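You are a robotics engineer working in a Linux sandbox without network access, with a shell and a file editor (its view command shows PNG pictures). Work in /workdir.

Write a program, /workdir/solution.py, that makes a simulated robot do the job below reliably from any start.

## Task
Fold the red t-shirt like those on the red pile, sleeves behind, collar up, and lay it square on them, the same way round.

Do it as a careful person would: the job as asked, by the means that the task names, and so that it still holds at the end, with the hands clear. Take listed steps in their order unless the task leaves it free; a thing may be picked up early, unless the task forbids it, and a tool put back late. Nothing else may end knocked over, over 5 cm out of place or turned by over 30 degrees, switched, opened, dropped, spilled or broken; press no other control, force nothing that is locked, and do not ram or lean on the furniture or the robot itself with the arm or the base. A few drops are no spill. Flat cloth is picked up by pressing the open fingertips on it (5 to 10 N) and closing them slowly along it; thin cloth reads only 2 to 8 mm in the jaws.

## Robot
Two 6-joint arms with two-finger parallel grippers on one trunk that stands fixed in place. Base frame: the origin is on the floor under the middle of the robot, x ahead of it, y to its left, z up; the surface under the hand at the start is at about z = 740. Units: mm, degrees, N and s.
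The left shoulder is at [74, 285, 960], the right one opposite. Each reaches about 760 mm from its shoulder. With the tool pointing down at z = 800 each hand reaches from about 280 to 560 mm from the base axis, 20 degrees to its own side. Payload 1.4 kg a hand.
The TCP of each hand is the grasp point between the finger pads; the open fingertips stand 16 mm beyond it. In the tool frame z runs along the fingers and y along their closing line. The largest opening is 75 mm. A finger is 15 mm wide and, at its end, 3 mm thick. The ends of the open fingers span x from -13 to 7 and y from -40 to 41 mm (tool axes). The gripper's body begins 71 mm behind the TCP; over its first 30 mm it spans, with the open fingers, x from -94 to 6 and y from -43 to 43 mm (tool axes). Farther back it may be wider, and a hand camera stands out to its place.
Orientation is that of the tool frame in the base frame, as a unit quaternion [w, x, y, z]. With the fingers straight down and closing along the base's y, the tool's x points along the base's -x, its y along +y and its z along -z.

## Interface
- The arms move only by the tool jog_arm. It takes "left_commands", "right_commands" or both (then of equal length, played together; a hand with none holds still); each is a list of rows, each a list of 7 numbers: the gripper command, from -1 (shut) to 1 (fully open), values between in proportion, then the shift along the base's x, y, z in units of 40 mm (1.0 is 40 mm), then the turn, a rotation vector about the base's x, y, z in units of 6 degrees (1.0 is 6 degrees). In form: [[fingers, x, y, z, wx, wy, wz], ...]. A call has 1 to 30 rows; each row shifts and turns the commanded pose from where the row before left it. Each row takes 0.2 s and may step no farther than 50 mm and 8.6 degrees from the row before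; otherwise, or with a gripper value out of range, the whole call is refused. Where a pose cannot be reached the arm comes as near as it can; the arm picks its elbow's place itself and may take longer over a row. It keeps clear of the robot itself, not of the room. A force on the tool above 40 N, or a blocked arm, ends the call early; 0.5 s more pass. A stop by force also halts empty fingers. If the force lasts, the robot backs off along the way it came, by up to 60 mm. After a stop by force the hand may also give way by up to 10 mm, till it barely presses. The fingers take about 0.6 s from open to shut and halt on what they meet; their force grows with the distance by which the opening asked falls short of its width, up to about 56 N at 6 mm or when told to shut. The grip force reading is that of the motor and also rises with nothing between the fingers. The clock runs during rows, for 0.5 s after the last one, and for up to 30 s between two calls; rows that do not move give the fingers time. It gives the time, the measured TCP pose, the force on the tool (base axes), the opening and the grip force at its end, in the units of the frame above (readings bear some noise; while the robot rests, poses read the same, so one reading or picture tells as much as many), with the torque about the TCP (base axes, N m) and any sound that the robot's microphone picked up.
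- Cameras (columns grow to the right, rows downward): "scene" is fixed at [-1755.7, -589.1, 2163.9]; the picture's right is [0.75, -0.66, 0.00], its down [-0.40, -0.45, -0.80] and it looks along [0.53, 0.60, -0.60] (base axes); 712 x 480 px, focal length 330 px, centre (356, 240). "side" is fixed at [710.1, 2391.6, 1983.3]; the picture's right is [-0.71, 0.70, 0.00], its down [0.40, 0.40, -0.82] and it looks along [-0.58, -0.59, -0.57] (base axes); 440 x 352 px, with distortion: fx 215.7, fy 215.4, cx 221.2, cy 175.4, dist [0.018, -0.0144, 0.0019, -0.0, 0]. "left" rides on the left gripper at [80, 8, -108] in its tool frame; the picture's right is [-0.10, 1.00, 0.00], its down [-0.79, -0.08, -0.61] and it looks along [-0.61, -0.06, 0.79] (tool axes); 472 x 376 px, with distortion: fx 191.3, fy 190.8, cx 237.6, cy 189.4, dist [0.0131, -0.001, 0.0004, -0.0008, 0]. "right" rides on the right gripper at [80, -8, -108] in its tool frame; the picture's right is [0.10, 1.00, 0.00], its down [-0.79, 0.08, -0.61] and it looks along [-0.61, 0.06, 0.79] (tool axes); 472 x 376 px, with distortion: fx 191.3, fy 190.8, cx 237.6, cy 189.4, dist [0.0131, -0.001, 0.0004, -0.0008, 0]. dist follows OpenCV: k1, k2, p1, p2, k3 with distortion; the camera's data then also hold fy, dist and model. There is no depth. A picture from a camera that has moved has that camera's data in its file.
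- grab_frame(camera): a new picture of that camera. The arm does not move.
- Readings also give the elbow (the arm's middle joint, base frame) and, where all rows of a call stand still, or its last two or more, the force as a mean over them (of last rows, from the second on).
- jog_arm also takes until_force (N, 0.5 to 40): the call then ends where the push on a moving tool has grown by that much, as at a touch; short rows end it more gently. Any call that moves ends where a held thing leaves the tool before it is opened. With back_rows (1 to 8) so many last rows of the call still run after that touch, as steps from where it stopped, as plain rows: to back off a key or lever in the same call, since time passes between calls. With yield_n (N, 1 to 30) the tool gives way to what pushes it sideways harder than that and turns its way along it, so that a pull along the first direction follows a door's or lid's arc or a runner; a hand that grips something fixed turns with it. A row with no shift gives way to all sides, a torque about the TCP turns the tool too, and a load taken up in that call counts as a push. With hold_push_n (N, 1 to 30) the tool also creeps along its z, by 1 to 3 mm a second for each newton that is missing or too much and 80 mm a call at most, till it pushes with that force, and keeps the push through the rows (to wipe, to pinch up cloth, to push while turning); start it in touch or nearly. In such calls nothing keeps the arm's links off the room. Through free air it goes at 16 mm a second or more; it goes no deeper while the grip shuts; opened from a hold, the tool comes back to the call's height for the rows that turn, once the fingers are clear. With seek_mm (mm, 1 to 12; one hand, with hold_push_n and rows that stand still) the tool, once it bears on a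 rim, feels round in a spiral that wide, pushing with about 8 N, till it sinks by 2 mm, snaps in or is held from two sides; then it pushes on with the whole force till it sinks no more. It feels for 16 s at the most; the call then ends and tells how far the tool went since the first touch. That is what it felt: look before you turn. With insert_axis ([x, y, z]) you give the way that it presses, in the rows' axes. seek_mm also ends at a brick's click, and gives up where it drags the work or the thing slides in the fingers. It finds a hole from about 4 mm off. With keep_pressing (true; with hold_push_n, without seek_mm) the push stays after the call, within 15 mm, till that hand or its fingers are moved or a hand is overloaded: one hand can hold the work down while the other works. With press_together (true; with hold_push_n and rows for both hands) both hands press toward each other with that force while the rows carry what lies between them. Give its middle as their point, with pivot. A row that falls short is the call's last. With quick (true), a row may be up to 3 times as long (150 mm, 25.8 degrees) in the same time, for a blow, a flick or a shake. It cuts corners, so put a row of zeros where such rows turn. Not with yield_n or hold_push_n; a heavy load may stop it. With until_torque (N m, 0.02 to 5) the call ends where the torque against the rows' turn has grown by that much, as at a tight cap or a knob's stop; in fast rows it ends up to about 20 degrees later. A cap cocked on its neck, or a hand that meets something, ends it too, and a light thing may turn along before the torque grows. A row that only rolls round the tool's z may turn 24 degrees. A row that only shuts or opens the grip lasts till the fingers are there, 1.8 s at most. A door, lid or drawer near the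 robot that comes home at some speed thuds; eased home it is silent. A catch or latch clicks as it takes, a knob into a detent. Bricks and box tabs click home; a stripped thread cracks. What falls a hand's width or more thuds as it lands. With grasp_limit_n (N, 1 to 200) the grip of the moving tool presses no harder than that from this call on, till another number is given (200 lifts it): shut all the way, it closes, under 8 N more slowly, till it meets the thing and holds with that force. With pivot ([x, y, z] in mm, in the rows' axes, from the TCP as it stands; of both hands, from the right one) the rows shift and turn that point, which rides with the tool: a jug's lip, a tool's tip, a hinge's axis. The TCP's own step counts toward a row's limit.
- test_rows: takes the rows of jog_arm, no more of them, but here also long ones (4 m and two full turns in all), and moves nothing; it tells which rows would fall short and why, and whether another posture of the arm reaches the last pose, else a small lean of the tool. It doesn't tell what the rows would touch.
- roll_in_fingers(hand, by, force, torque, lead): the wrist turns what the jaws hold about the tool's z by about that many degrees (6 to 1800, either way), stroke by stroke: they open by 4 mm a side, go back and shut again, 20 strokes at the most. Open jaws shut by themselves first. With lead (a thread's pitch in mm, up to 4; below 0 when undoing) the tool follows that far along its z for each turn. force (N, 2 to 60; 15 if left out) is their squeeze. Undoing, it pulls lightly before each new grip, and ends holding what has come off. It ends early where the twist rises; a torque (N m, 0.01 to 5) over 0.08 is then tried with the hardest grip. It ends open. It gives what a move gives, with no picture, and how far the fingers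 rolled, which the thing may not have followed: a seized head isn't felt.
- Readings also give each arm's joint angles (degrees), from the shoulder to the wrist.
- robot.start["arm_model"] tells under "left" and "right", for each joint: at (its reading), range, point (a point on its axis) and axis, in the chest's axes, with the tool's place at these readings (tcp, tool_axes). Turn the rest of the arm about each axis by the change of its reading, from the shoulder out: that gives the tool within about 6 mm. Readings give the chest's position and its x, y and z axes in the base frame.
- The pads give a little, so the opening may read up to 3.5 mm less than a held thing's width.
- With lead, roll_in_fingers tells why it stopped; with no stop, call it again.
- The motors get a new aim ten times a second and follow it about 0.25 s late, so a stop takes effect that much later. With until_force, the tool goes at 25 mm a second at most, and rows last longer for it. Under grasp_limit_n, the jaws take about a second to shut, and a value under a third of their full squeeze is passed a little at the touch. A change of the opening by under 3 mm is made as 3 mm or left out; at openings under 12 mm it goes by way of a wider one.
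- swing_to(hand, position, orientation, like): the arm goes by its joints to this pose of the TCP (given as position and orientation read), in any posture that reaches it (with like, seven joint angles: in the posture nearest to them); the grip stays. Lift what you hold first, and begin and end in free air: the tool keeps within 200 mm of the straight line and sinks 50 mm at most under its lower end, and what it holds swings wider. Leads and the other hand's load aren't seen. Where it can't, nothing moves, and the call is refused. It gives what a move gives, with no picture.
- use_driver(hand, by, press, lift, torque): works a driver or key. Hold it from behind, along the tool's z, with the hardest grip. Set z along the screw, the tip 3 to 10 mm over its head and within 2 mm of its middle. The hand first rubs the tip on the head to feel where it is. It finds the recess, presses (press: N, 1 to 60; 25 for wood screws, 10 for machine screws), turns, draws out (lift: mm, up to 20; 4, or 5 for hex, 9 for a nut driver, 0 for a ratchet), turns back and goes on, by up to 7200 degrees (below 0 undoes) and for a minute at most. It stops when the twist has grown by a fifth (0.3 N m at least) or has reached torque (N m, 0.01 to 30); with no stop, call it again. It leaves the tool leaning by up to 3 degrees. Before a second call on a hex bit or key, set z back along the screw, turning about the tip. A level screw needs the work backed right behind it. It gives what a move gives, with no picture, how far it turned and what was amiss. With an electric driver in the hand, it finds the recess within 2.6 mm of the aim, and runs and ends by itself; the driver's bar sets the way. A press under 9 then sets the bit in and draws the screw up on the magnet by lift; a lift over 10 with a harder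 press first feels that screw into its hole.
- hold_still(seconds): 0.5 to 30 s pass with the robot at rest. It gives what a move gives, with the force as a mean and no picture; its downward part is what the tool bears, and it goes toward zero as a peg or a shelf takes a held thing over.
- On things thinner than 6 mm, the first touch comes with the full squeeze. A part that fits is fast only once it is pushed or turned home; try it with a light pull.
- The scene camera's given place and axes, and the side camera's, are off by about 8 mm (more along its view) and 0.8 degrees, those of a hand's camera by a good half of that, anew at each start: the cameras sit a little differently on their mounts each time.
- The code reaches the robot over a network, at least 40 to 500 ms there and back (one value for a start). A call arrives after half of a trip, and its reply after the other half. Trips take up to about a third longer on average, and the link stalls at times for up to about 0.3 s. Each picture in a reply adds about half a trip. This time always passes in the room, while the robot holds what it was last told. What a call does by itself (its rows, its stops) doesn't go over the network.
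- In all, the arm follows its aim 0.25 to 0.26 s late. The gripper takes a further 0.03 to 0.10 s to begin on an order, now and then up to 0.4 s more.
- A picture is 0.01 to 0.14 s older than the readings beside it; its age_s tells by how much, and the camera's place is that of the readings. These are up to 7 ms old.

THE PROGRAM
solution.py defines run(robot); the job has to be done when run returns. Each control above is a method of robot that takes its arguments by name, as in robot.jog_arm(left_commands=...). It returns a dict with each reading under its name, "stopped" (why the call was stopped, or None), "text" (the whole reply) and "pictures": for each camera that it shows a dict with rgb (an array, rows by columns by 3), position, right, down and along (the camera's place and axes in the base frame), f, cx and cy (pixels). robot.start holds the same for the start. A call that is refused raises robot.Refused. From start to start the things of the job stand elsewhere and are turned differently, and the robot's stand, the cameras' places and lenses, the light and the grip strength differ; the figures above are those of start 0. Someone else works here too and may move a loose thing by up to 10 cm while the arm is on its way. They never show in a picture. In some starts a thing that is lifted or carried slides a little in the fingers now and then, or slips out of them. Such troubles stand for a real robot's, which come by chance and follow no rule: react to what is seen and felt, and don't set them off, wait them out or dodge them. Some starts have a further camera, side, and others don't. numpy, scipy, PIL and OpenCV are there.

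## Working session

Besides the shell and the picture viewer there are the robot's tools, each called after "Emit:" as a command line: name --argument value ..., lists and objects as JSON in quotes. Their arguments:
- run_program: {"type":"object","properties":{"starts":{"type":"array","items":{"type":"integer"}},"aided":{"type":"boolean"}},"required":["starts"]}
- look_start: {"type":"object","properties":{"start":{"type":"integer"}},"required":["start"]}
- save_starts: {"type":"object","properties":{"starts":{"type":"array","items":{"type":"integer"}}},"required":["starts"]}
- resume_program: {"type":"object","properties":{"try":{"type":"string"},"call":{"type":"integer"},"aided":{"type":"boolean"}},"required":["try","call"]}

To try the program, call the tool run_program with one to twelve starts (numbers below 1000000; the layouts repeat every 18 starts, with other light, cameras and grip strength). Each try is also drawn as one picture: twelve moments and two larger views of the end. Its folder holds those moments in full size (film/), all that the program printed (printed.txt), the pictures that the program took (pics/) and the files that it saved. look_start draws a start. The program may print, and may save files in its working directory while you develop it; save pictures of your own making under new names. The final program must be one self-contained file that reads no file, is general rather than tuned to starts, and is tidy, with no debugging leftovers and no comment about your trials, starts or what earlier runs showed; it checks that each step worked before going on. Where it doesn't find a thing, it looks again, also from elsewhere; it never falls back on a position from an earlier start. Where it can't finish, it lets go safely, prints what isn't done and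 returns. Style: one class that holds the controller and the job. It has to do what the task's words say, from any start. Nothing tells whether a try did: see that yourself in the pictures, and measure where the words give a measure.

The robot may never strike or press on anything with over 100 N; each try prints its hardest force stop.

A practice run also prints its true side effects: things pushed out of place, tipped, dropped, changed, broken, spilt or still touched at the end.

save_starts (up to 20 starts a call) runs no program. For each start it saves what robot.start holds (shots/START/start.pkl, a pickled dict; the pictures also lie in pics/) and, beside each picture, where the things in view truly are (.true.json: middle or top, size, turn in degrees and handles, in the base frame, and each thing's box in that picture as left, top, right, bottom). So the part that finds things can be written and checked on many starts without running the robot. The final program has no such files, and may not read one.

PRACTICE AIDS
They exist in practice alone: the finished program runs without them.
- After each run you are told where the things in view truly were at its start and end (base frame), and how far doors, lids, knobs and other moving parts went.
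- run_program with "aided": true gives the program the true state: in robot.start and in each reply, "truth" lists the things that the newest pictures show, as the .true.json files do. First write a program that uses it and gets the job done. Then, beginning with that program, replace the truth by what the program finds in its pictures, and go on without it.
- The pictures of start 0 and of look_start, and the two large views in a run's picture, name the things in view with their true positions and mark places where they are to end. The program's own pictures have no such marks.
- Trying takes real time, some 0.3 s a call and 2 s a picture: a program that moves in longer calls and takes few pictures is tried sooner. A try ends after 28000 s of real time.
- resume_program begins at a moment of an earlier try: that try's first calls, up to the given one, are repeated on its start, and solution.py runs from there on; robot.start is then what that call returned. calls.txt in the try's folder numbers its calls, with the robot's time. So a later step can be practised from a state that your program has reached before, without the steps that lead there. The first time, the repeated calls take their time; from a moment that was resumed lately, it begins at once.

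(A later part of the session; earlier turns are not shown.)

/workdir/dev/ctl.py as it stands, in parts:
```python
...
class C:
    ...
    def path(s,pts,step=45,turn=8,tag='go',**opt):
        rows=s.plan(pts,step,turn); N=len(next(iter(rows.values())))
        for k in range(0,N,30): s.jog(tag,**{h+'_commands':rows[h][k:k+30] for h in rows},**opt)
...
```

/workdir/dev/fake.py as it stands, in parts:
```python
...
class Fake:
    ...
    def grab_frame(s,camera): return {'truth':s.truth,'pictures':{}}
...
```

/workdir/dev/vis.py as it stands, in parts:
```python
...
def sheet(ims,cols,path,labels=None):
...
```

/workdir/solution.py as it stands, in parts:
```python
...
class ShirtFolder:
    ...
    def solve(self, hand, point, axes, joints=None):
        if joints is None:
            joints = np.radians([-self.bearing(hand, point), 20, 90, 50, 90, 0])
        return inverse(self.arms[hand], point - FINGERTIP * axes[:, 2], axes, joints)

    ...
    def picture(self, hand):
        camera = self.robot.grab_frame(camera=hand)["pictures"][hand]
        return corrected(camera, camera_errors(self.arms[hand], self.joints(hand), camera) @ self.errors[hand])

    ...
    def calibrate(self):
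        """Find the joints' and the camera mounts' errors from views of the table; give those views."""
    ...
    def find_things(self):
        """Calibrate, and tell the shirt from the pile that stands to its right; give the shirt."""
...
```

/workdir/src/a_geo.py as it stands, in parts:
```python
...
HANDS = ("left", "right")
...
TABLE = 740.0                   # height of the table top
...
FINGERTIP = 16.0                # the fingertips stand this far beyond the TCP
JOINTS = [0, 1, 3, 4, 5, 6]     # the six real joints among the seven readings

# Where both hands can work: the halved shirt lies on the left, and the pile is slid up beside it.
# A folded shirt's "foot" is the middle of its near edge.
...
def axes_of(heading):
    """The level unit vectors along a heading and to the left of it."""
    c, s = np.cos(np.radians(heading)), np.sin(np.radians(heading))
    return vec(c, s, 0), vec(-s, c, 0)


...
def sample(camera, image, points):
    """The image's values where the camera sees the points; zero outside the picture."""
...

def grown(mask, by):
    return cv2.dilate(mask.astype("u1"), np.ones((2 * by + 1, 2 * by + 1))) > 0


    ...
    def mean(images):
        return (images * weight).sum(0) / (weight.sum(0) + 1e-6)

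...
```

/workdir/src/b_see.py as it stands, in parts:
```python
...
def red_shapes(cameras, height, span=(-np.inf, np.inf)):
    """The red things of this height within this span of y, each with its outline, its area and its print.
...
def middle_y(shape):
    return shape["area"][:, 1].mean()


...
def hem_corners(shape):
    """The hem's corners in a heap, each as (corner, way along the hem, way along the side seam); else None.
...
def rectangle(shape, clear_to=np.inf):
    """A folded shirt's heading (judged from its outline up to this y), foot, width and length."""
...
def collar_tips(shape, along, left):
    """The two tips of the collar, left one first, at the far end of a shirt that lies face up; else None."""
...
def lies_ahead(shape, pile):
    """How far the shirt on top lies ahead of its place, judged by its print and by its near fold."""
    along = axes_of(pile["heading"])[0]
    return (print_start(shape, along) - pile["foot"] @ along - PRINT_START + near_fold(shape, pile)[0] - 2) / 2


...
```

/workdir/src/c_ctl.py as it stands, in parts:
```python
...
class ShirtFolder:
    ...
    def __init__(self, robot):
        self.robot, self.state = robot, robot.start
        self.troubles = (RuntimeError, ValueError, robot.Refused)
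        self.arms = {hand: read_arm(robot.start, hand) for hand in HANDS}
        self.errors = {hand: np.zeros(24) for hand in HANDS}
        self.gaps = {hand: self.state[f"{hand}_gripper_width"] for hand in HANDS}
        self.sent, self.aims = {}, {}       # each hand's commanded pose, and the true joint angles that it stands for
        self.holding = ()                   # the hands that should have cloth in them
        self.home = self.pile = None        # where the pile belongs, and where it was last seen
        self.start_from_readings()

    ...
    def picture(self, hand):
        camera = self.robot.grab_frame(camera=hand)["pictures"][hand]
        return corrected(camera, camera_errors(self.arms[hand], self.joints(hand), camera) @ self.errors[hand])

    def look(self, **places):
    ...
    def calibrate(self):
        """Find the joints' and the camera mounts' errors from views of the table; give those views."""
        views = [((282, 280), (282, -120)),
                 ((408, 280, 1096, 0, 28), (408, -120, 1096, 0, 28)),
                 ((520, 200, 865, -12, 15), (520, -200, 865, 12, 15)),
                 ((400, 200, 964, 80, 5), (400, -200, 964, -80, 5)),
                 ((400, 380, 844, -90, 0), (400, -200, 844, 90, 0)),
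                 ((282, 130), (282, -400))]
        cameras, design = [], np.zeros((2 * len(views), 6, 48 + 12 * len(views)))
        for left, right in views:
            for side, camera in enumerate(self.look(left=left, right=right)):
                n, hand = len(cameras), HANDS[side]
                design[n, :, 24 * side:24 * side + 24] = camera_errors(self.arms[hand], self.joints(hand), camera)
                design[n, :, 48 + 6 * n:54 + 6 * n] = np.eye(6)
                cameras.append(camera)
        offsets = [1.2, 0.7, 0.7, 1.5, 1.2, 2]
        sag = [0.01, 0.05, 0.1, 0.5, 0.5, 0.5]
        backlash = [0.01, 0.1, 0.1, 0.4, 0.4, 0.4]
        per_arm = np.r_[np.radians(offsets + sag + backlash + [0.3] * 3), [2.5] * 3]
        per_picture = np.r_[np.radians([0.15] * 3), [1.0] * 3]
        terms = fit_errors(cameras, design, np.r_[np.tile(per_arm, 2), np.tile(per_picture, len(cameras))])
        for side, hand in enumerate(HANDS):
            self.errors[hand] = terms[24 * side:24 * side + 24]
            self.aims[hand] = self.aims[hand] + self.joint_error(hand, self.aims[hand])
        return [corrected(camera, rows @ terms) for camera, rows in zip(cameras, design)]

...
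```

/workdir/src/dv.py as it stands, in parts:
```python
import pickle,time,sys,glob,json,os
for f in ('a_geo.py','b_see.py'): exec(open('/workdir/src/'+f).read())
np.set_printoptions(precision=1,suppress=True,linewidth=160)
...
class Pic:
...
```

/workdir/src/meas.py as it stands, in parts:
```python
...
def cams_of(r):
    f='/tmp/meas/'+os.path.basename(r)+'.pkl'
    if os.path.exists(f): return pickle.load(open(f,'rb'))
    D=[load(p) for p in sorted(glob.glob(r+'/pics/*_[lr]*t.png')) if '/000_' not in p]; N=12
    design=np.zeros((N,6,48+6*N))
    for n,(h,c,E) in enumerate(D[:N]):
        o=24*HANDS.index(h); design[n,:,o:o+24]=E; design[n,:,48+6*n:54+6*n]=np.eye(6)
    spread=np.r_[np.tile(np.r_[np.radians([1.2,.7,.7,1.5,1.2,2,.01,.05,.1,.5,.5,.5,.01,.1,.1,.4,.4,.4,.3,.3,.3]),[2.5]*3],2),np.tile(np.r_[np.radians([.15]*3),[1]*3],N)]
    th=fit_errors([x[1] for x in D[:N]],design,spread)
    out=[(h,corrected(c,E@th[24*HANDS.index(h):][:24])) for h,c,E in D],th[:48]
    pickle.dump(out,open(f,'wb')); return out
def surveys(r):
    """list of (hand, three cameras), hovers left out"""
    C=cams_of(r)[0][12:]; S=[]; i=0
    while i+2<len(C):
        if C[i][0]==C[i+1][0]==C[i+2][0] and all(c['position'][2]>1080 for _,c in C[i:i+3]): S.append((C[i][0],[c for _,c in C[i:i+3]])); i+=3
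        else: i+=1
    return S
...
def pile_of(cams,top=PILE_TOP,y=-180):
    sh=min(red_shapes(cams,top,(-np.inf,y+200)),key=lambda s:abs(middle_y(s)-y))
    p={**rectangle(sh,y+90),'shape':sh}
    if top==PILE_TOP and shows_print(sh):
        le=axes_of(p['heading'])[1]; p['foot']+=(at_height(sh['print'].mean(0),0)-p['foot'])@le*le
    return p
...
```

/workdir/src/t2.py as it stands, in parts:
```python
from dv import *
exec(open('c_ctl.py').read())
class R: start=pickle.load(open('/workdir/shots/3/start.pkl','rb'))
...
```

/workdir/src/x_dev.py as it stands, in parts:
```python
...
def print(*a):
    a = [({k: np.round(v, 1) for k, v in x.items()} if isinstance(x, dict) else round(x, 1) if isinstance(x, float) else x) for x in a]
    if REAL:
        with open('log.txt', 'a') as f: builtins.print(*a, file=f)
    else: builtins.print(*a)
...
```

```bash
cd /workdir/src; python3 m2.py 049; python3 t26.py 049
```

```text
049_start128 pile [ 290.5 -185.2] -4.4
    pile  206  211  215  220  224  135 | -134 -133 -133 -135 -135 -135 |  324  339  329  338  325 |  114    0  359
   after  136  140  139  139  135  133 | -134 -136 -135 -135 -132 -131 |  366  357  333  337  339 |  156    2  276 ahead 23 fold 19 -16
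   after  137  138  136  133  129  126 | -143 -142 -139 -134 -133 -131 |  356  349  331  343  321 |  124   -0  281 ahead -2 fold 0 -0
049_start129 pile [ 296.  -188.2] -4.3
    pile  136  213  218  222  137  137 | -136 -134 -134 -134 -133 -132 |  321  334  328  337  323 |  112   -0  358
   after  133  135  140  143  139  135 | -135 -133 -134 -127 -129 -136 |  343  345  339  357  335 |  173    8  279 ahead 43 fold 39 -5
   after  132  135  136  136  139  139 | -133 -132 -131 -132 -133 -130 |  343  366  346  362  333 |  128    3  272 ahead 3 fold 2 0
049_start130 pile [ 288.9 -188.7] -4.1
    pile  210  214  218  222  226  135 | -134 -132 -132 -135 -135 -134 |  322  335  327  337  322 |  111    0  361
   after  131  135  137  136  136  134 | -134 -138 -134 -137 -143 -148 |  342  341  340  339  338 |  157  -10  286 ahead 27 fold 29 9
   after  133  134  134  136  138  138 | -141 -138 -138 -137 -142 -141 |  327  341  329  349  338 |  129  -13  280 ahead 3 fold 8 10
049_start131 pile [ 296.2 -195.1] -5.7
    pile  217  223  229  224  131  129 | -130 -128 -128 -130 -130 -128 |  305  296  248  300  300 |  111    0  359
   after  125  119  128  127  124  119 | -132 -118 -136 -130 -128 -140 |  326  325  277  282  308 |  161    1  268 ahead 31 fold 35 16
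   after  121  124  126  127  124  113 | -136 -135 -135 -126 -137    0 |  295  290  243  259  281 |   98   -1  264 ahead -40 fold -39 0
049_start128 age 0.02 L0 0 | L0 0 | R-4 -2 | R-4 0 | R-2 0 | R0 0 | L0 0 | R0 0 | R0 0 | R0 0 | R-2 -2 | R-4 -2
049_start129 age 0.10 L0 0 | L-2 0 | L-2 0 | R-2 0 | R0 0 | R0 0 | L-2 0 | R0 0 | R0 0 | R0 0 | R-2 0
049_start130 age 0.04 L0 0 | L0 0 | R0 0 | R0 0 | R0 -2 | L0 0 | R0 -4 | R0 -2 | R0 0 | R0 0
049_start131 age 0.03 L0 0 | L0 0 | R0 0 | R0 0 | R0 -2 | R0 -4 | L0 0 | R0 -4 | R0 -4 | R0 0 | R0 0 | R0 0
```

View /workdir/v/a.png

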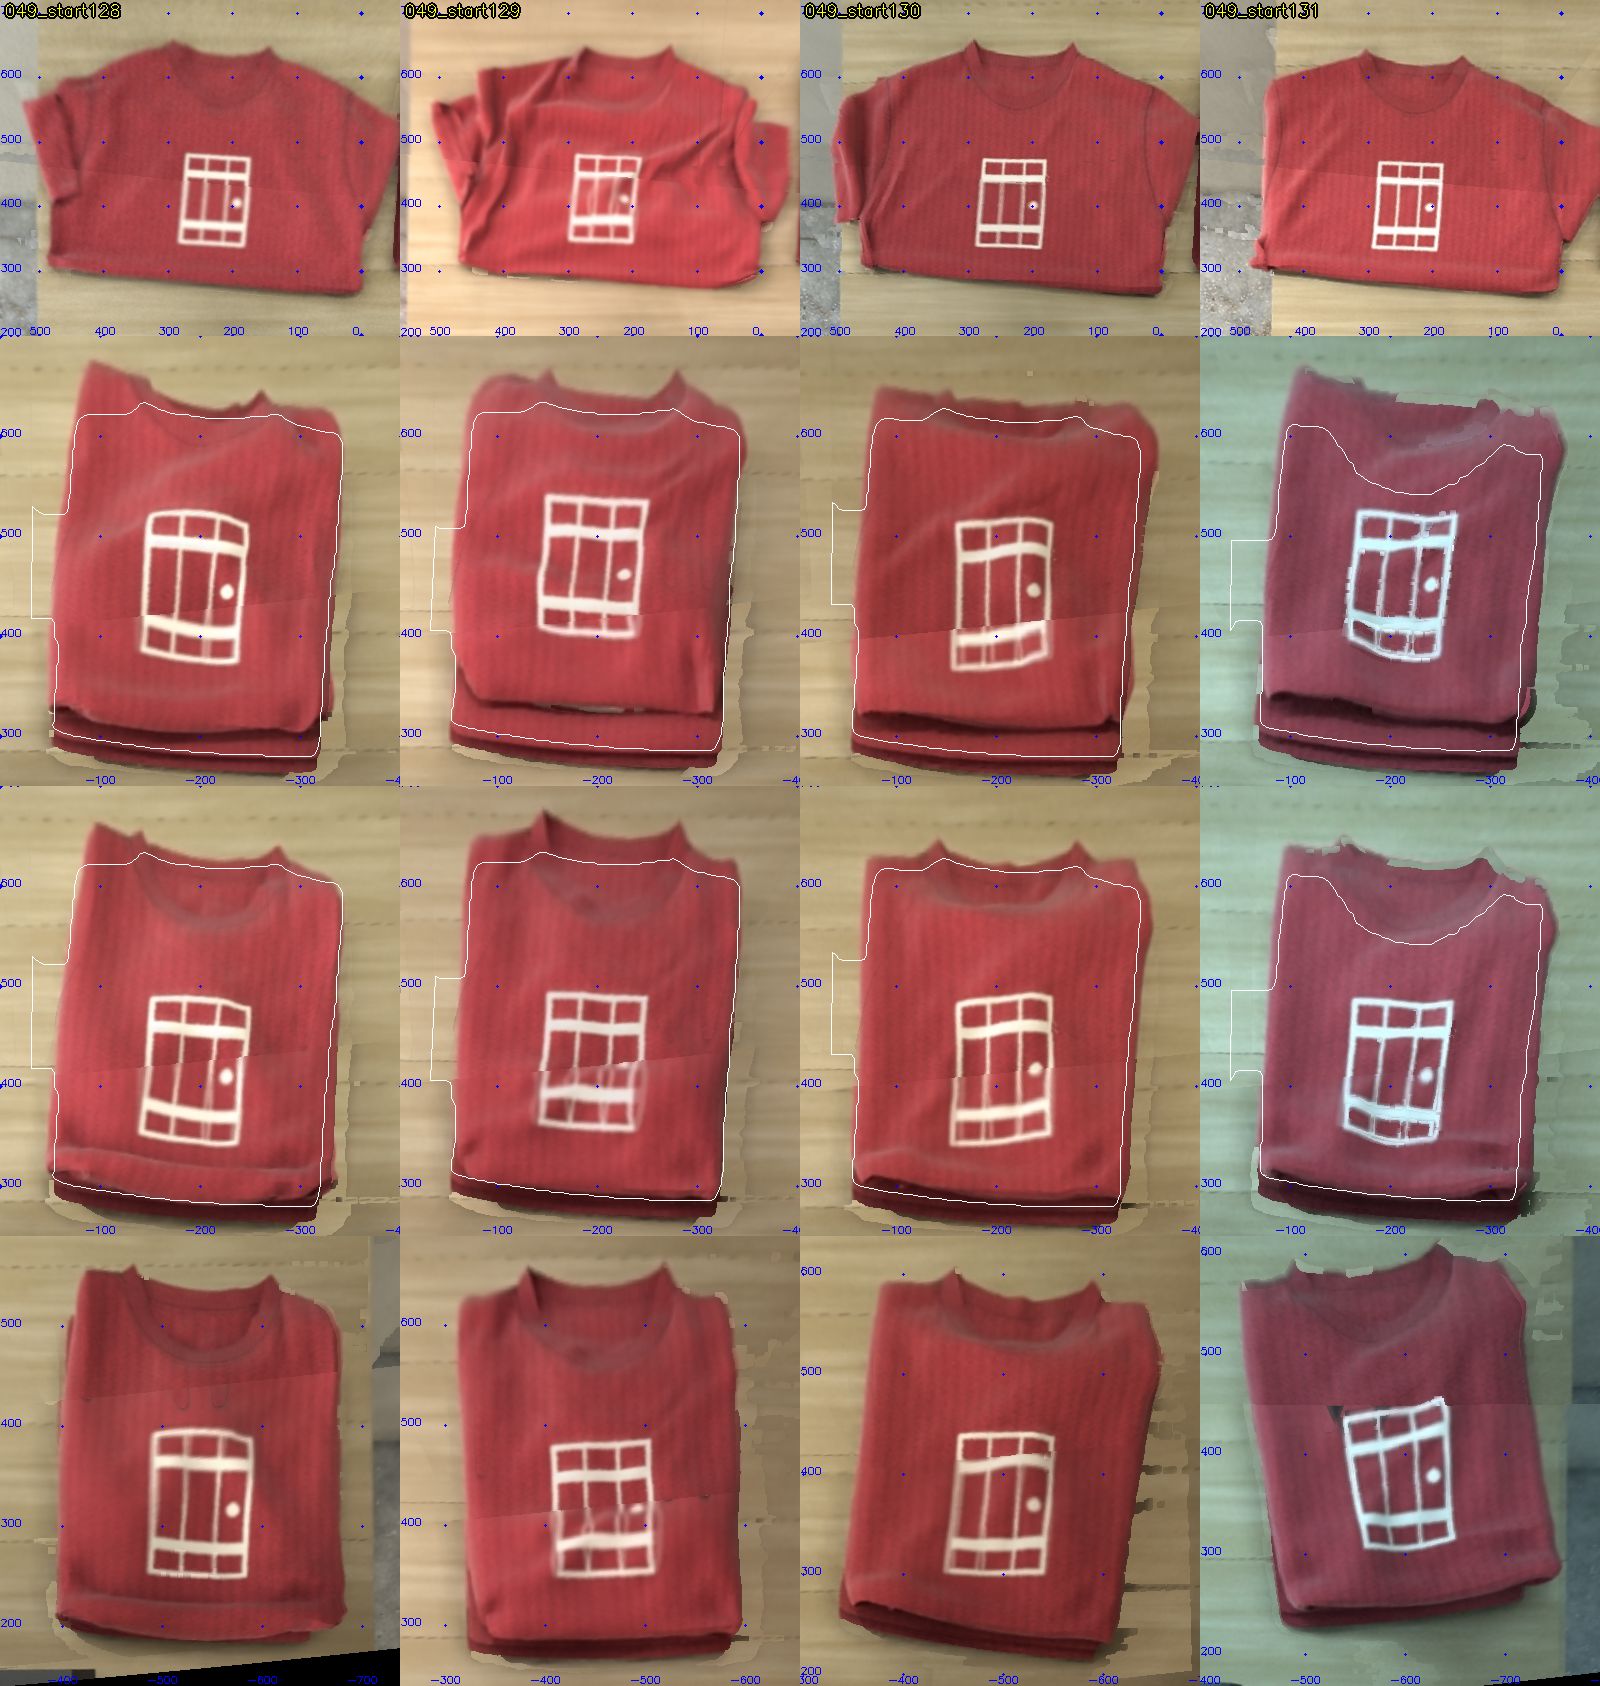

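```bash
cd /workdir/src; cat > t28.py <<'E'
from dv import *
P=np.dstack(np.broadcast_arrays(*np.ogrid[280:640:4,-450:400:4],TABLE))
def load(p):
    c=json.load(open(p[:-4]+'.json')); c={k:np.array(v) if isinstance(v,list) else v for k,v in c.items()}; c['rgb']=cv2.imread(p)[...,::-1].copy(); return c
R=[]
seen=set()
for r in sorted(glob.glob('/workdir/runs/0[2-4]*'),reverse=True):
    st=r.split('start')[-1]
    if st in seen: continue
    F=[p for p in sorted(glob.glob(r+'/pics/*_[lr]*t.png')) if '/000_' not in p]
    if len(F)<12 or not F[0].endswith('left.png'): continue
    seen.add(st)
    for h in (0,1):
        W=[];C=[]
        for p in (F[h],F[2+h],F[10+h]):
            c=load(p); L=cv2.GaussianBlur(np.log(c['rgb'].astype('f4')+6),(0,0),1); s=sample(c,L,P).reshape(-1,3); s=s[s.min(1)>1]
            w=s[:,0]-s[:,1]; y=s[:,1]-s[:,2]; b=s.mean(1); f=np.c_[w,y,b]
            lit=f[s[:,1]>np.percentile(s[:,1],75)]; m=np.median(lit,0); W.append(m)
            cl=f[w>m[0]+.35]
            if len(cl)>200: C.append(np.r_[np.percentile(cl[:,0],[10,50]),np.median(cl[:,1])])
        R.append((r[14:],'LR'[h],np.median(W,0),np.ptp(W,axis=0),np.min(C,0)))
np.set_printoptions(precision=2,suppress=True)
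R.sort(key=lambda e:e[4][1])
for e in R[:14]+R[-8:]: print(*e,e[4][:2]-e[2][0])
A=np.array([np.r_[e[2],e[4],e[4][:2]-e[2][0]] for e in R]); print(len(A)); print(A.mean(0),A.std(0),A.min(0),A.max(0),sep='\n'); print(np.corrcoef(A.T))
E
python3 t28.py
```

```text
049_start131 R [-0.15  0.09  5.27] [0.01 0.01 0.12] [ 0.41  0.57 -0.17] [0.57 0.73]
035_start63 R [0.05 0.2  5.27] [0.02 0.02 0.07] [ 0.56  0.71 -0.05] [0.51 0.66]
026_start2 L [0.22 0.06 4.92] [0.51 0.22 0.65] [ 0.6   0.72 -0.03] [0.38 0.49]
030_start11 R [0.04 0.19 5.28] [0.   0.01 0.02] [ 0.58  0.72 -0.06] [0.54 0.68]
032_start47 R [0.03 0.12 5.25] [0.01 0.02 0.06] [ 0.58  0.72 -0.13] [0.55 0.69]
025_start7 L [0.16 0.23 5.12] [0.05 0.05 0.27] [ 0.63  0.74 -0.05] [0.47 0.58]
025_start7 R [0.16 0.22 5.22] [0.45 0.24 0.49] [ 0.54  0.75 -0.08] [0.39 0.59]
033_start40 R [0.05 0.15 5.28] [0.01 0.02 0.06] [ 0.6   0.75 -0.1 ] [0.55 0.71]
042_start49 R [0.08 0.23 5.21] [0.01 0.01 0.02] [ 0.6   0.76 -0.02] [0.52 0.69]
045_start56 R [0.15 0.24 5.1 ] [0.66 0.24 0.52] [0.58 0.76 0.  ] [0.43 0.62]
032_start36 R [0.03 0.16 5.17] [0.01 0.01 0.04] [ 0.61  0.76 -0.08] [0.58 0.74]
030_start15 R [0.05 0.17 5.14] [0.   0.   0.08] [ 0.62  0.76 -0.09] [0.57 0.71]
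049_start128 R [0.08 0.22 5.21] [0.   0.01 0.09] [ 0.63  0.77 -0.04] [0.55 0.69]
033_start37 R [0.06 0.22 5.08] [0.01 0.02 0.05] [ 0.62  0.77 -0.03] [0.56 0.71]
035_start51 L [0.1  0.22 5.11] [0.   0.   0.16] [ 0.69  0.87 -0.05] [0.59 0.77]
048_start124 L [0.12 0.23 5.25] [0.   0.01 0.11] [ 0.66  0.87 -0.04] [0.54 0.75]
037_start58 R [0.16 0.26 5.18] [0.01 0.01 0.14] [0.72 0.87 0.01] [0.56 0.71]
028_start41 L [0.13 0.23 5.16] [0.   0.   0.06] [ 0.71  0.88 -0.03] [0.58 0.74]
034_start48 L [0.11 0.18 5.09] [0.   0.   0.12] [ 0.68  0.88 -0.08] [0.57 0.76]
047_start84 L [0.13 0.21 5.17] [0.   0.01 0.09] [ 0.69  0.89 -0.05] [0.56 0.76]
049_start129 L [0.15 0.22 5.34] [0.   0.01 0.06] [ 0.65  0.9  -0.04] [0.5  0.75]
033_start40 L [0.17 0.26 5.2 ] [0.   0.   0.09] [0.74 0.91 0.01] [0.58 0.75]
122
[ 0.1   0.21  5.18  0.64  0.81 -0.04  0.54  0.71]
[0.05 0.04 0.1  0.04 0.04 0.03 0.04 0.05]
[-0.15  0.03  4.81  0.41  0.57 -0.17  0.36  0.4 ]
[0.38 0.32 5.43 0.74 0.91 0.06 0.59 0.77]
[[ 1.    0.05 -0.4   0.53  0.44  0.33 -0.53 -0.58]
 [ 0.05  1.   -0.03  0.16  0.47  0.82  0.1   0.38]
 [-0.4  -0.03  1.   -0.09 -0.05 -0.18  0.34  0.34]
 [ 0.53  0.16 -0.09  1.    0.73  0.33  0.44  0.16]
 [ 0.44  0.47 -0.05  0.73  1.    0.44  0.27  0.48]
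 [ 0.33  0.82 -0.18  0.33  0.44  1.   -0.02  0.07]
 [-0.53  0.1   0.34  0.44  0.27 -0.02  1.    0.76]
 [-0.58  0.38  0.34  0.16  0.48  0.07  0.76  1.  ]]
```

```bash
cd /workdir; python3 - <<'E'
import glob,cv2,numpy as np
rows=[]
for s in (128,129,130,131):
    P=sorted(glob.glob(f'runs/049_start{s}/pics/*_right.png'))[-3:]
    rows.append(np.hstack([cv2.resize(cv2.imread(p)[y:y+200,100:370],None,fx=2,fy=2,interpolation=cv2.INTER_CUBIC) for p,y in zip(P,(50,50,0))]))
cv2.imwrite('v/b.png',np.vstack(rows))
E
cd src; python3 - <<'E'
from meas import *
S=surveys('/workdir/runs/049_start129')
ims=[Pic(c,746,(150,900),(-160,600),1.5).im for h,c in S if h=='left']
sheet(ims,4,'/workdir/v/a.png',[str(i) for i in range(9)])
E
```

```text
(no output)
```

View /workdir/v/b.png

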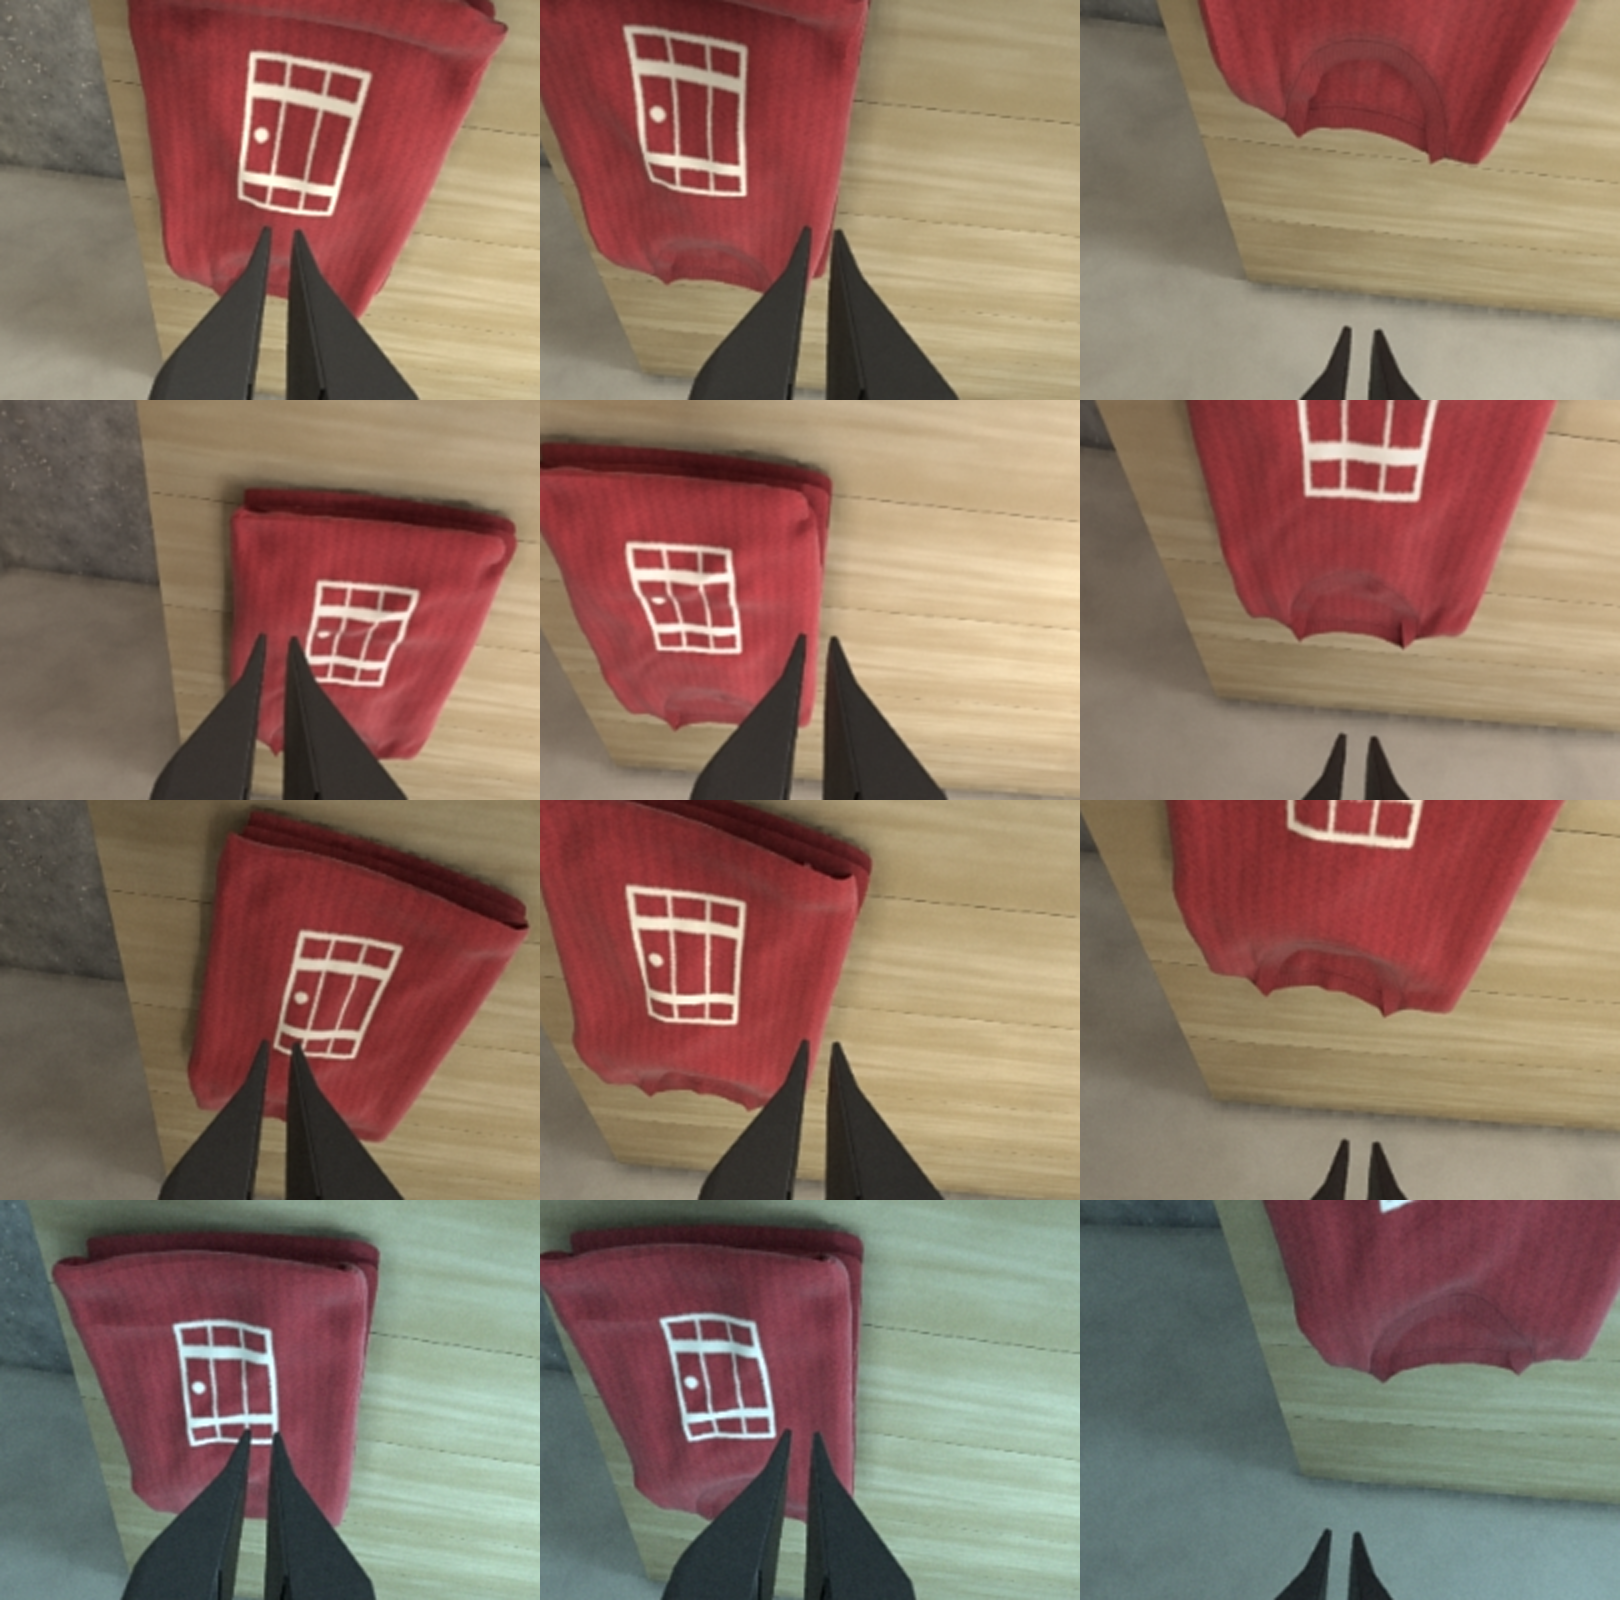

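View /workdir/v/a.png

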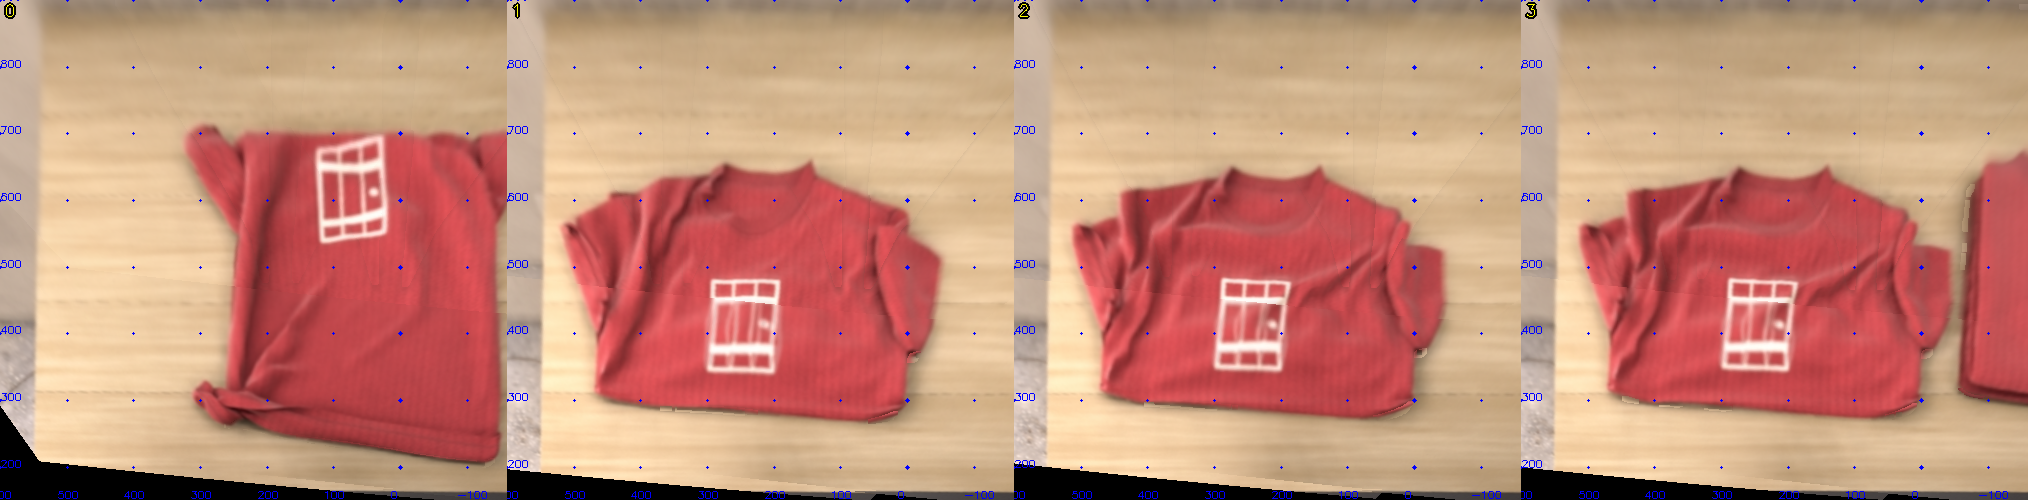

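```bash
cd /workdir; mkdir -p src/old/v49; cp src/[a-e]_*.py src/old/v49/; python3 - <<'E'
def sub(f,a,b):
    s=open(f).read(); assert s.count(a)==1,(f,a,s.count(a)); open(f,'w').write(s.replace(a,b))
A,B,C,D=['src/'+x for x in('a_geo.py','b_see.py','c_ctl.py','d_job.py')]
sub(A,'''JOINTS = [0, 1, 3, 4, 5, 6]     # the six real joints among the seven readings
''','''JOINTS = [0, 1, 3, 4, 5, 6]     # the six real joints among the seven readings
WOOD = (198, 178, 143)          # the table's colour without any colour cast
''')
sub(A,'''def grown(mask, by):''','''def white_balance(cameras):
    """The gains that take the colour cast out of these pictures of the table, all from one camera."""
    points = np.dstack(np.broadcast_arrays(*np.ogrid[280:640:4, -450:400:4], TABLE))
    colours = np.vstack([sample(camera, camera["rgb"], points).reshape(-1, 3) for camera in cameras])
    green = colours[:, 1]
    return np.float32(WOOD / np.median(colours[green >= np.percentile(green[green > 0], 75)], 0))


def grown(mask, by):''')
sub(C,'''        self.errors = {hand: np.zeros(24) for hand in HANDS}
''','''        self.errors = {hand: np.zeros(24) for hand in HANDS}
        self.gains = {hand: np.ones(3) for hand in HANDS}
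''')
sub(C,'''        camera = self.robot.grab_frame(camera=hand)["pictures"][hand]
''','''        camera = self.robot.grab_frame(camera=hand)["pictures"][hand]
        camera = {**camera, "rgb": camera["rgb"] * self.gains[hand]}
''')
sub(C,'''        """Find the joints' and the camera mounts' errors from views of the table; give those views."""''',
'''        """Find the cameras' colour casts and the joints' and mounts' errors from views of the table; give those."""''')
sub(C,'''                cameras.append(camera)
''','''                cameras.append(camera)
        for side, hand in enumerate(HANDS):
            self.gains[hand] = white_balance(cameras[side::2])
            for camera in cameras[side::2]:
                camera["rgb"] *= self.gains[hand]
''')
E
awk 'length>120{print FILENAME": "FNR": "length}' src/[a-e]_*.py
cd src; cat > t29.py <<'E'
from meas import *
def one(r):
    if os.path.exists(r+'/log.txt'):
        V=[pickle.load(open(f,'rb')) for f in sorted(glob.glob(r+'/view*.pkl'))]; cal=V[0][0]
        S=[('left' if v[0][0]['position'][1]>0 else 'right',v[0]) for v in V[1:]]
    else: cal=[c for _,c in cams_of(r)[0][:12]]; S=surveys(r)
    g={h:white_balance([{**c,'rgb':c['rgb']*np.ones(3)} for c in cal[k::2]]) for k,h in enumerate(HANDS)}
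    wb=lambda h,cs:[{**c,'rgb':c['rgb']*g[h]} for c in cs]
    last=max(i for i,s in enumerate(S) if s[0]=='left'); out=[]
    for f in (lambda h,c:c,wb):
        heap=max(red_shapes([f(HANDS[i%2],[c])[0] for i,c in enumerate(cal)],744),key=middle_y); hc=hem_corners(heap)
        pl=pile_of(f(*S[last-1])); sh=max(red_shapes(f(*S[last]),750,(pl['foot'][1]+150,np.inf)),key=middle_y); b=rectangle(sh)
        o=min(red_shapes(f(*S[last+1]),792),key=lambda s:abs(middle_y(s)+200)); o['cameras']=f(*S[last+1])
        t=collar_tips(sh,*axes_of(b['heading']))
        out.append(np.r_[hc[0][0],hc[1][0],pl['foot'][:2],pl['heading'],pl['length'],b['foot'][:2],b['length'],sh['print'].mean(0),np.nan if t is None else np.linalg.norm(t[0]-t[1]),lies_ahead(o,pl)])
    return r[14:],np.round(g['left'],2),np.round(g['right'],2),out[1]-out[0]
if __name__=='__main__':
    np.set_printoptions(precision=2,linewidth=220)
    runs=[r for a in sys.argv[1:] for r in sorted(glob.glob(f'/workdir/runs/{a}*'))]
    for n,a,b,d in Pool(2).imap(one,runs): print(n,a,b,' '.join('%5.1f'%x for x in d),flush=True)
E
time python3 t29.py 049 048 047 046 035 040
```

```text
049_start128 [0.94 0.91 0.92] [0.95 0.93 0.95]   1.5  -0.0   0.6   0.2  -0.4   0.4  -0.2   0.8  -0.3  -1.0   1.9   0.3  -0.2  -3.8   0.6
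049_start129 [0.84 0.88 0.89] [0.89 0.9  0.89]   0.2  -0.7  -1.1  -0.1  -0.1   0.3  -0.1  -1.4   0.3   0.1  -1.0   0.5  -0.2  -4.7   0.2
049_start130 [1.07 1.03 1.04] [1.03 1.03 1.07]   0.2  -0.7   0.0  -0.0   0.1   0.1  -0.0  -0.3  -0.2  -0.9   1.2  -0.1   0.1   2.4  -0.1
049_start131 [0.94 0.93 0.94] [1.16 0.9  0.79]   0.2   0.4   5.3  -0.2  -5.0  -0.1   0.4  38.1  -0.1  -0.1   1.1   0.1   0.0  -0.2   6.1
048_start124 [0.95 0.97 0.99] [1.02 1.03 1.02]   0.1  -0.1  -0.5   0.8  -0.3  -0.2   0.0   0.3   0.2  -0.0  -0.2  -0.4   0.0  -3.0   0.3
048_start125 [0.98 0.98 0.93] [0.9  0.9  0.87]  -0.2   0.1   0.4  -0.2   0.3  -0.6   0.3   1.6  -0.0  -0.1   0.0   0.1   0.0   1.0  -0.5
048_start126 [0.93 0.9  0.89] [0.98 0.94 0.93]  -0.1   1.1   0.5   0.2  -0.8   0.1   0.0   3.0  -0.4   0.8   1.3   0.4  -0.1   1.1   0.8
048_start127 [1.13 1.16 1.19] [0.94 0.94 0.94]   0.1  -0.6   0.1  -0.7  -0.0   0.1  -0.0  -0.1   0.6   0.8  -0.7   0.6  -0.5   1.0   0.0
047_start82 [0.91 0.94 0.95] [1.08 1.08 1.09]  -0.1  -0.0  -0.5   0.7  -0.0   0.0   0.0  -0.0   0.5  -0.3  -0.5   0.3  -0.0   2.8   0.1
047_start83 [1.05 1.03 1.05] [1.2  1.21 1.27]   0.7   0.3   0.0   0.0  -0.0  -0.1   0.0   0.0   0.1  -0.4   0.0  -0.2  -0.3   1.6  -0.1
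047_start84 [0.95 0.99 0.99] [0.97 0.95 0.93]  -0.6  -0.2  -0.6   0.3  -0.1   0.2  -0.1   0.3   0.3  -1.4  -2.6  -0.0   0.1   3.0   0.3
047_start85 [1.03 1.05 1.08] [0.97 0.98 1.02]  -1.6  -0.4   0.0  -0.1   0.1  -0.2   0.1  -1.5   0.1  -0.8   0.1  -0.2   0.1   2.3   0.3
046_start120 [1.09 1.07 1.09] [1.2  1.2  1.21]   0.3   0.5  -0.0   0.0  -0.0  -0.1   0.0  -0.0  -0.4   1.3   0.3   0.1  -0.0   0.8  -0.0
046_start121 [1.02 1.05 1.05] [0.94 0.95 0.94]   0.1  -0.3  -0.2  -0.3  -0.5   0.9  -0.4   0.7   0.2   0.6  -2.1   0.2   0.0  -1.3   0.6
046_start122 [1.15 1.16 1.17] [1.08 1.1  1.11]  -0.0  -0.1   0.1   0.0  -0.1   0.1  -0.1  -0.4  -0.0   0.0  -0.0   0.0  -0.0  -0.0   0.1
046_start123 [0.95 0.92 0.91] [0.8  0.81 0.81]   0.3   0.4  -0.0   0.0  -0.0   0.3  -0.0  -1.9  -0.3   0.9   0.3  -0.3   0.1  -0.7  -0.0
035_start51 [1.03 1.04 1.05] [0.89 0.94 0.96]  -0.1   0.1  -0.9   1.0   0.5  -0.1  -0.1  -2.6   0.1  -0.0  -0.1  -0.0  -0.0  -0.0  -0.1
035_start54 [0.85 0.84 0.84] [0.88 0.86 0.84]  -0.1   0.4   0.5   0.1  -0.1   0.5  -0.1   0.7   0.0   0.6   0.1  -0.1  -0.0  -1.1   0.0
035_start63 [0.86 0.82 0.81] [0.96 0.91 0.9 ]   1.1   0.1   0.5  -0.1  -0.7  -0.6   0.2   0.4  -0.3   0.9   0.4  -0.2  -0.1   1.9   0.8
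035_start65 [0.94 0.95 0.94] [1.   1.05 1.08]   0.0  -0.7  -1.3   0.1   0.6  -0.2   0.0  -0.9   0.0   0.2  -0.2   0.1   0.0  -0.3  -0.6
040_start75 [0.94 0.95 0.99] [1.03 1.02 1.03]  -0.1  -0.0  -0.0   0.0  -0.4  -0.1  -0.0   0.4   0.1  -0.8   0.2  -0.3  -0.1  -1.2   0.5
040_start76 [0.94 0.97 0.97] [0.99 1.   1.  ]  -0.2  -0.1  -0.3   0.1   0.0  -0.5   0.1  -0.3   0.3   0.0  -0.4   0.3   0.0  -0.5  -0.1
040_start77 [0.92 0.9  0.9 ] [0.9  0.9  0.92]   0.3   0.5   0.1   0.0   0.1  -0.4   0.2   0.1  -0.2   0.2   2.0  -0.3   0.2  -1.2  -0.1
040_start81 [0.94 0.92 0.94] [0.98 1.01 1.03]   0.3   0.1   0.2  -0.2   0.8  -0.5   0.2  -2.3  -0.2  -1.0   0.4  -0.3   0.1   0.6  -1.0
real	2m30.144s
user	4m23.683s
sys	0m26.096s
```

```bash
cd /workdir/src; python3 - <<'E'
s=open('meas.py').read()
s=s.replace("    design=np.zeros((N,6,48+6*N))\n","    g={h:white_balance([c for _,c,_ in D[:N][k::2]]) for k,h in enumerate(HANDS)}\n    for h,c,_ in D: c['rgb']=c['rgb']*g[h]\n    design=np.zeros((N,6,48+6*N))\n")
open('meas.py','w').write(s)
E
rm /tmp/meas/049_start131.pkl; python3 m2.py 049_start131
cat > t30.py <<'E'
# runs the real calibrate() on a finished try's pictures
import pickle,glob,json,sys,cv2,numpy as np
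G={}; exec(open('/workdir/solution.py').read(),G)
import meas
r='/workdir/runs/049_start131'
F=[p for p in sorted(glob.glob(r+'/pics/*_[lr]*t.png')) if '/000_' not in p]
class R:
    Refused=KeyError; start=pickle.load(open('/workdir/shots/5/start.pkl','rb')); n=0
    def grab_frame(s,camera):
        h,c,_=meas.load(F[s.n]); s.n+=1; assert h==camera; return {'pictures':{h:c}}
d=G['ShirtFolder'](R())
def move(*stops,**k):
    for h in ('left','right'):
        if h in stops[0]: d.state={**d.state,h+'_joint angles':np.insert(np.degrees(d.solve(h,*stops[0][h])),2,0)}
d.move=move
sh=d.find_things(); print(d.gains,d.pile,G['hem_corners'](sh),d.picture('left')['rgb'].dtype)
E
sh ../mkfinal; python3 t30.py; python3 undefined.py | grep -v "unused local"
```

```text
049_start131 pile [ 292.  -195.4] -5.4
    pile  217  223  228  234  135  134 | -133 -133 -133 -135 -135 -136 |  328  343  333  340  329 |  115    0  370
   after  130  128  132  131  130  128 | -134 -140 -142 -137 -139 -147 |  353  347  341  350  340 |  162   -0  278 ahead 37 fold 40 18
   after  129  130  130  132  133  130 | -139 -140 -140 -135 -141 -136 |  328  338  325  339  318 |  122    1  274 ahead 2 fold 6 0
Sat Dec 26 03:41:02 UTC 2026
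{'left': array([0.9, 0.9, 0.9], dtype=float32), 'right': array([1.2, 0.9, 0.8], dtype=float32)} {'heading': np.float64(6.8144142904090055), 'foot': array([ 243.9, -602.4,    0. ]), 'width': np.float64(271.5419399650155), 'length': np.float64(331.40703425426636), 'top': 776.0} ((array([397.8, 274. ]), array([-1. , -0.3]), array([ 0.3, -1. ])), (array([550.4, -55.7]), array([-0.6,  0.8]), array([-0.8, -0.5]))) float32
unused globals {'run'}
missing attrs set()
unused {'__init__', 'work'}
```

Emit:
run_program --starts '[132,133,134,135]'

```text
start 132: the program ran to its end; ended at 425 s after 168 calls; force stops 0; side effects: none; picture: runs/050_start132/film.png
truly, at the start (base frame, mm): red t-shirt middle [451.0, 92.0, 756.0], its own corners (two of the hem, then the upper outer ends) [[417.0, 480.0, 743.0], [584.0, 152.0, 742.0], [594.0, 23.0, 741.0], [530.0, -53.0, 741.0]], the middle of its top edge [323.0, -112.0, 746.0], 33% lying open; folded red t-shirt middle [510.0, -426.0, 769.0], turned -85.0 degrees; folded red t-shirt middle [514.0, -417.0, 749.0], turned -87.0 degrees
truly, at the end (base frame, mm): red t-shirt middle [507.0, -427.0, 790.0], its own corners (two of the hem, then the upper outer ends) [[647.0, -387.0, 781.0], [639.0, -445.0, 781.0], [569.0, -389.0, 789.0], [564.0, -470.0, 780.0]], the middle of its top edge [684.0, -415.0, 781.0], 28% lying open; folded red t-shirt middle [518.0, -418.0, 769.0], turned -84.0 degrees; folded red t-shirt middle [521.0, -412.0, 749.0], turned -85.0 degrees

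start 133: the program ran to its end; ended at 371 s after 168 calls; force stops 0; side effects: none; picture: runs/050_start133/film.png
truly, at the start (base frame, mm): red t-shirt middle [462.0, 115.0, 756.0], its own corners (two of the hem, then the upper outer ends) [[461.0, 505.0, 743.0], [600.0, 163.0, 742.0], [599.0, 34.0, 741.0], [529.0, -36.0, 741.0]], the middle of its top edge [317.0, -78.0, 746.0], 33% lying open; folded red t-shirt middle [477.0, -374.0, 769.0], turned -85.0 degrees; folded red t-shirt middle [480.0, -365.0, 749.0], turned -87.0 degrees
truly, at the end (base frame, mm): red t-shirt middle [474.0, -376.0, 791.0], its own corners (two of the hem, then the upper outer ends) [[588.0, -356.0, 783.0], [611.0, -441.0, 787.0], [530.0, -336.0, 795.0], [564.0, -417.0, 780.0]], the middle of its top edge [659.0, -365.0, 781.0], 29% lying open; folded red t-shirt middle [486.0, -366.0, 769.0], turned -85.0 degrees; folded red t-shirt middle [488.0, -360.0, 749.0], turned -86.0 degrees

start 134: the program ran to its end; ended at 374 s after 168 calls; force stops 0; side effects: none; picture: runs/050_start134/film.png
truly, at the start (base frame, mm): red t-shirt middle [425.0, 5.0, 756.0], its own corners (two of the hem, then the upper outer ends) [[377.0, 392.0, 743.0], [556.0, 69.0, 742.0], [570.0, -59.0, 741.0], [509.0, -137.0, 741.0]], the middle of its top edge [304.0, -204.0, 746.0], 32% lying open; folded red t-shirt middle [406.0, -487.0, 769.0], turned -83.0 degrees; folded red t-shirt middle [409.0, -476.0, 749.0], turned -85.0 degrees
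truly, at the end (base frame, mm): red t-shirt middle [395.0, -503.0, 791.0], its own corners (two of the hem, then the upper outer ends) [[515.0, -467.0, 781.0], [511.0, -562.0, 798.0], [465.0, -473.0, 791.0], [473.0, -549.0, 783.0]], the middle of its top edge [575.0, -484.0, 781.0], 29% lying open; folded red t-shirt middle [419.0, -488.0, 769.0], turned -84.0 degrees; folded red t-shirt middle [419.0, -481.0, 749.0], turned -84.0 degrees

start 135: the program ran to its end; ended at 383 s after 182 calls; force stops 0; side effects: none; picture: runs/050_start135/film.png
truly, at the start (base frame, mm): red t-shirt middle [493.0, -38.0, 756.0], its own corners (two of the hem, then the upper outer ends) [[562.0, 346.0, 743.0], [637.0, -15.0, 742.0], [613.0, -142.0, 741.0], [531.0, -199.0, 741.0]], the middle of its top edge [316.0, -201.0, 746.0], 32% lying open; folded red t-shirt middle [561.0, -520.0, 769.0], turned -91.0 degrees; folded red t-shirt middle [567.0, -519.0, 749.0], turned -94.0 degrees
truly, at the end (base frame, mm): red t-shirt middle [551.0, -521.0, 791.0], its own corners (two of the hem, then the upper outer ends) [[682.0, -491.0, 789.0], [660.0, -580.0, 787.0], [620.0, -488.0, 793.0], [627.0, -580.0, 788.0]], the middle of its top edge [734.0, -524.0, 781.0], 29% lying open; folded red t-shirt middle [567.0, -514.0, 769.0], turned -92.0 degrees; folded red t-shirt middle [571.0, -517.0, 749.0], turned -92.0 degrees
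```

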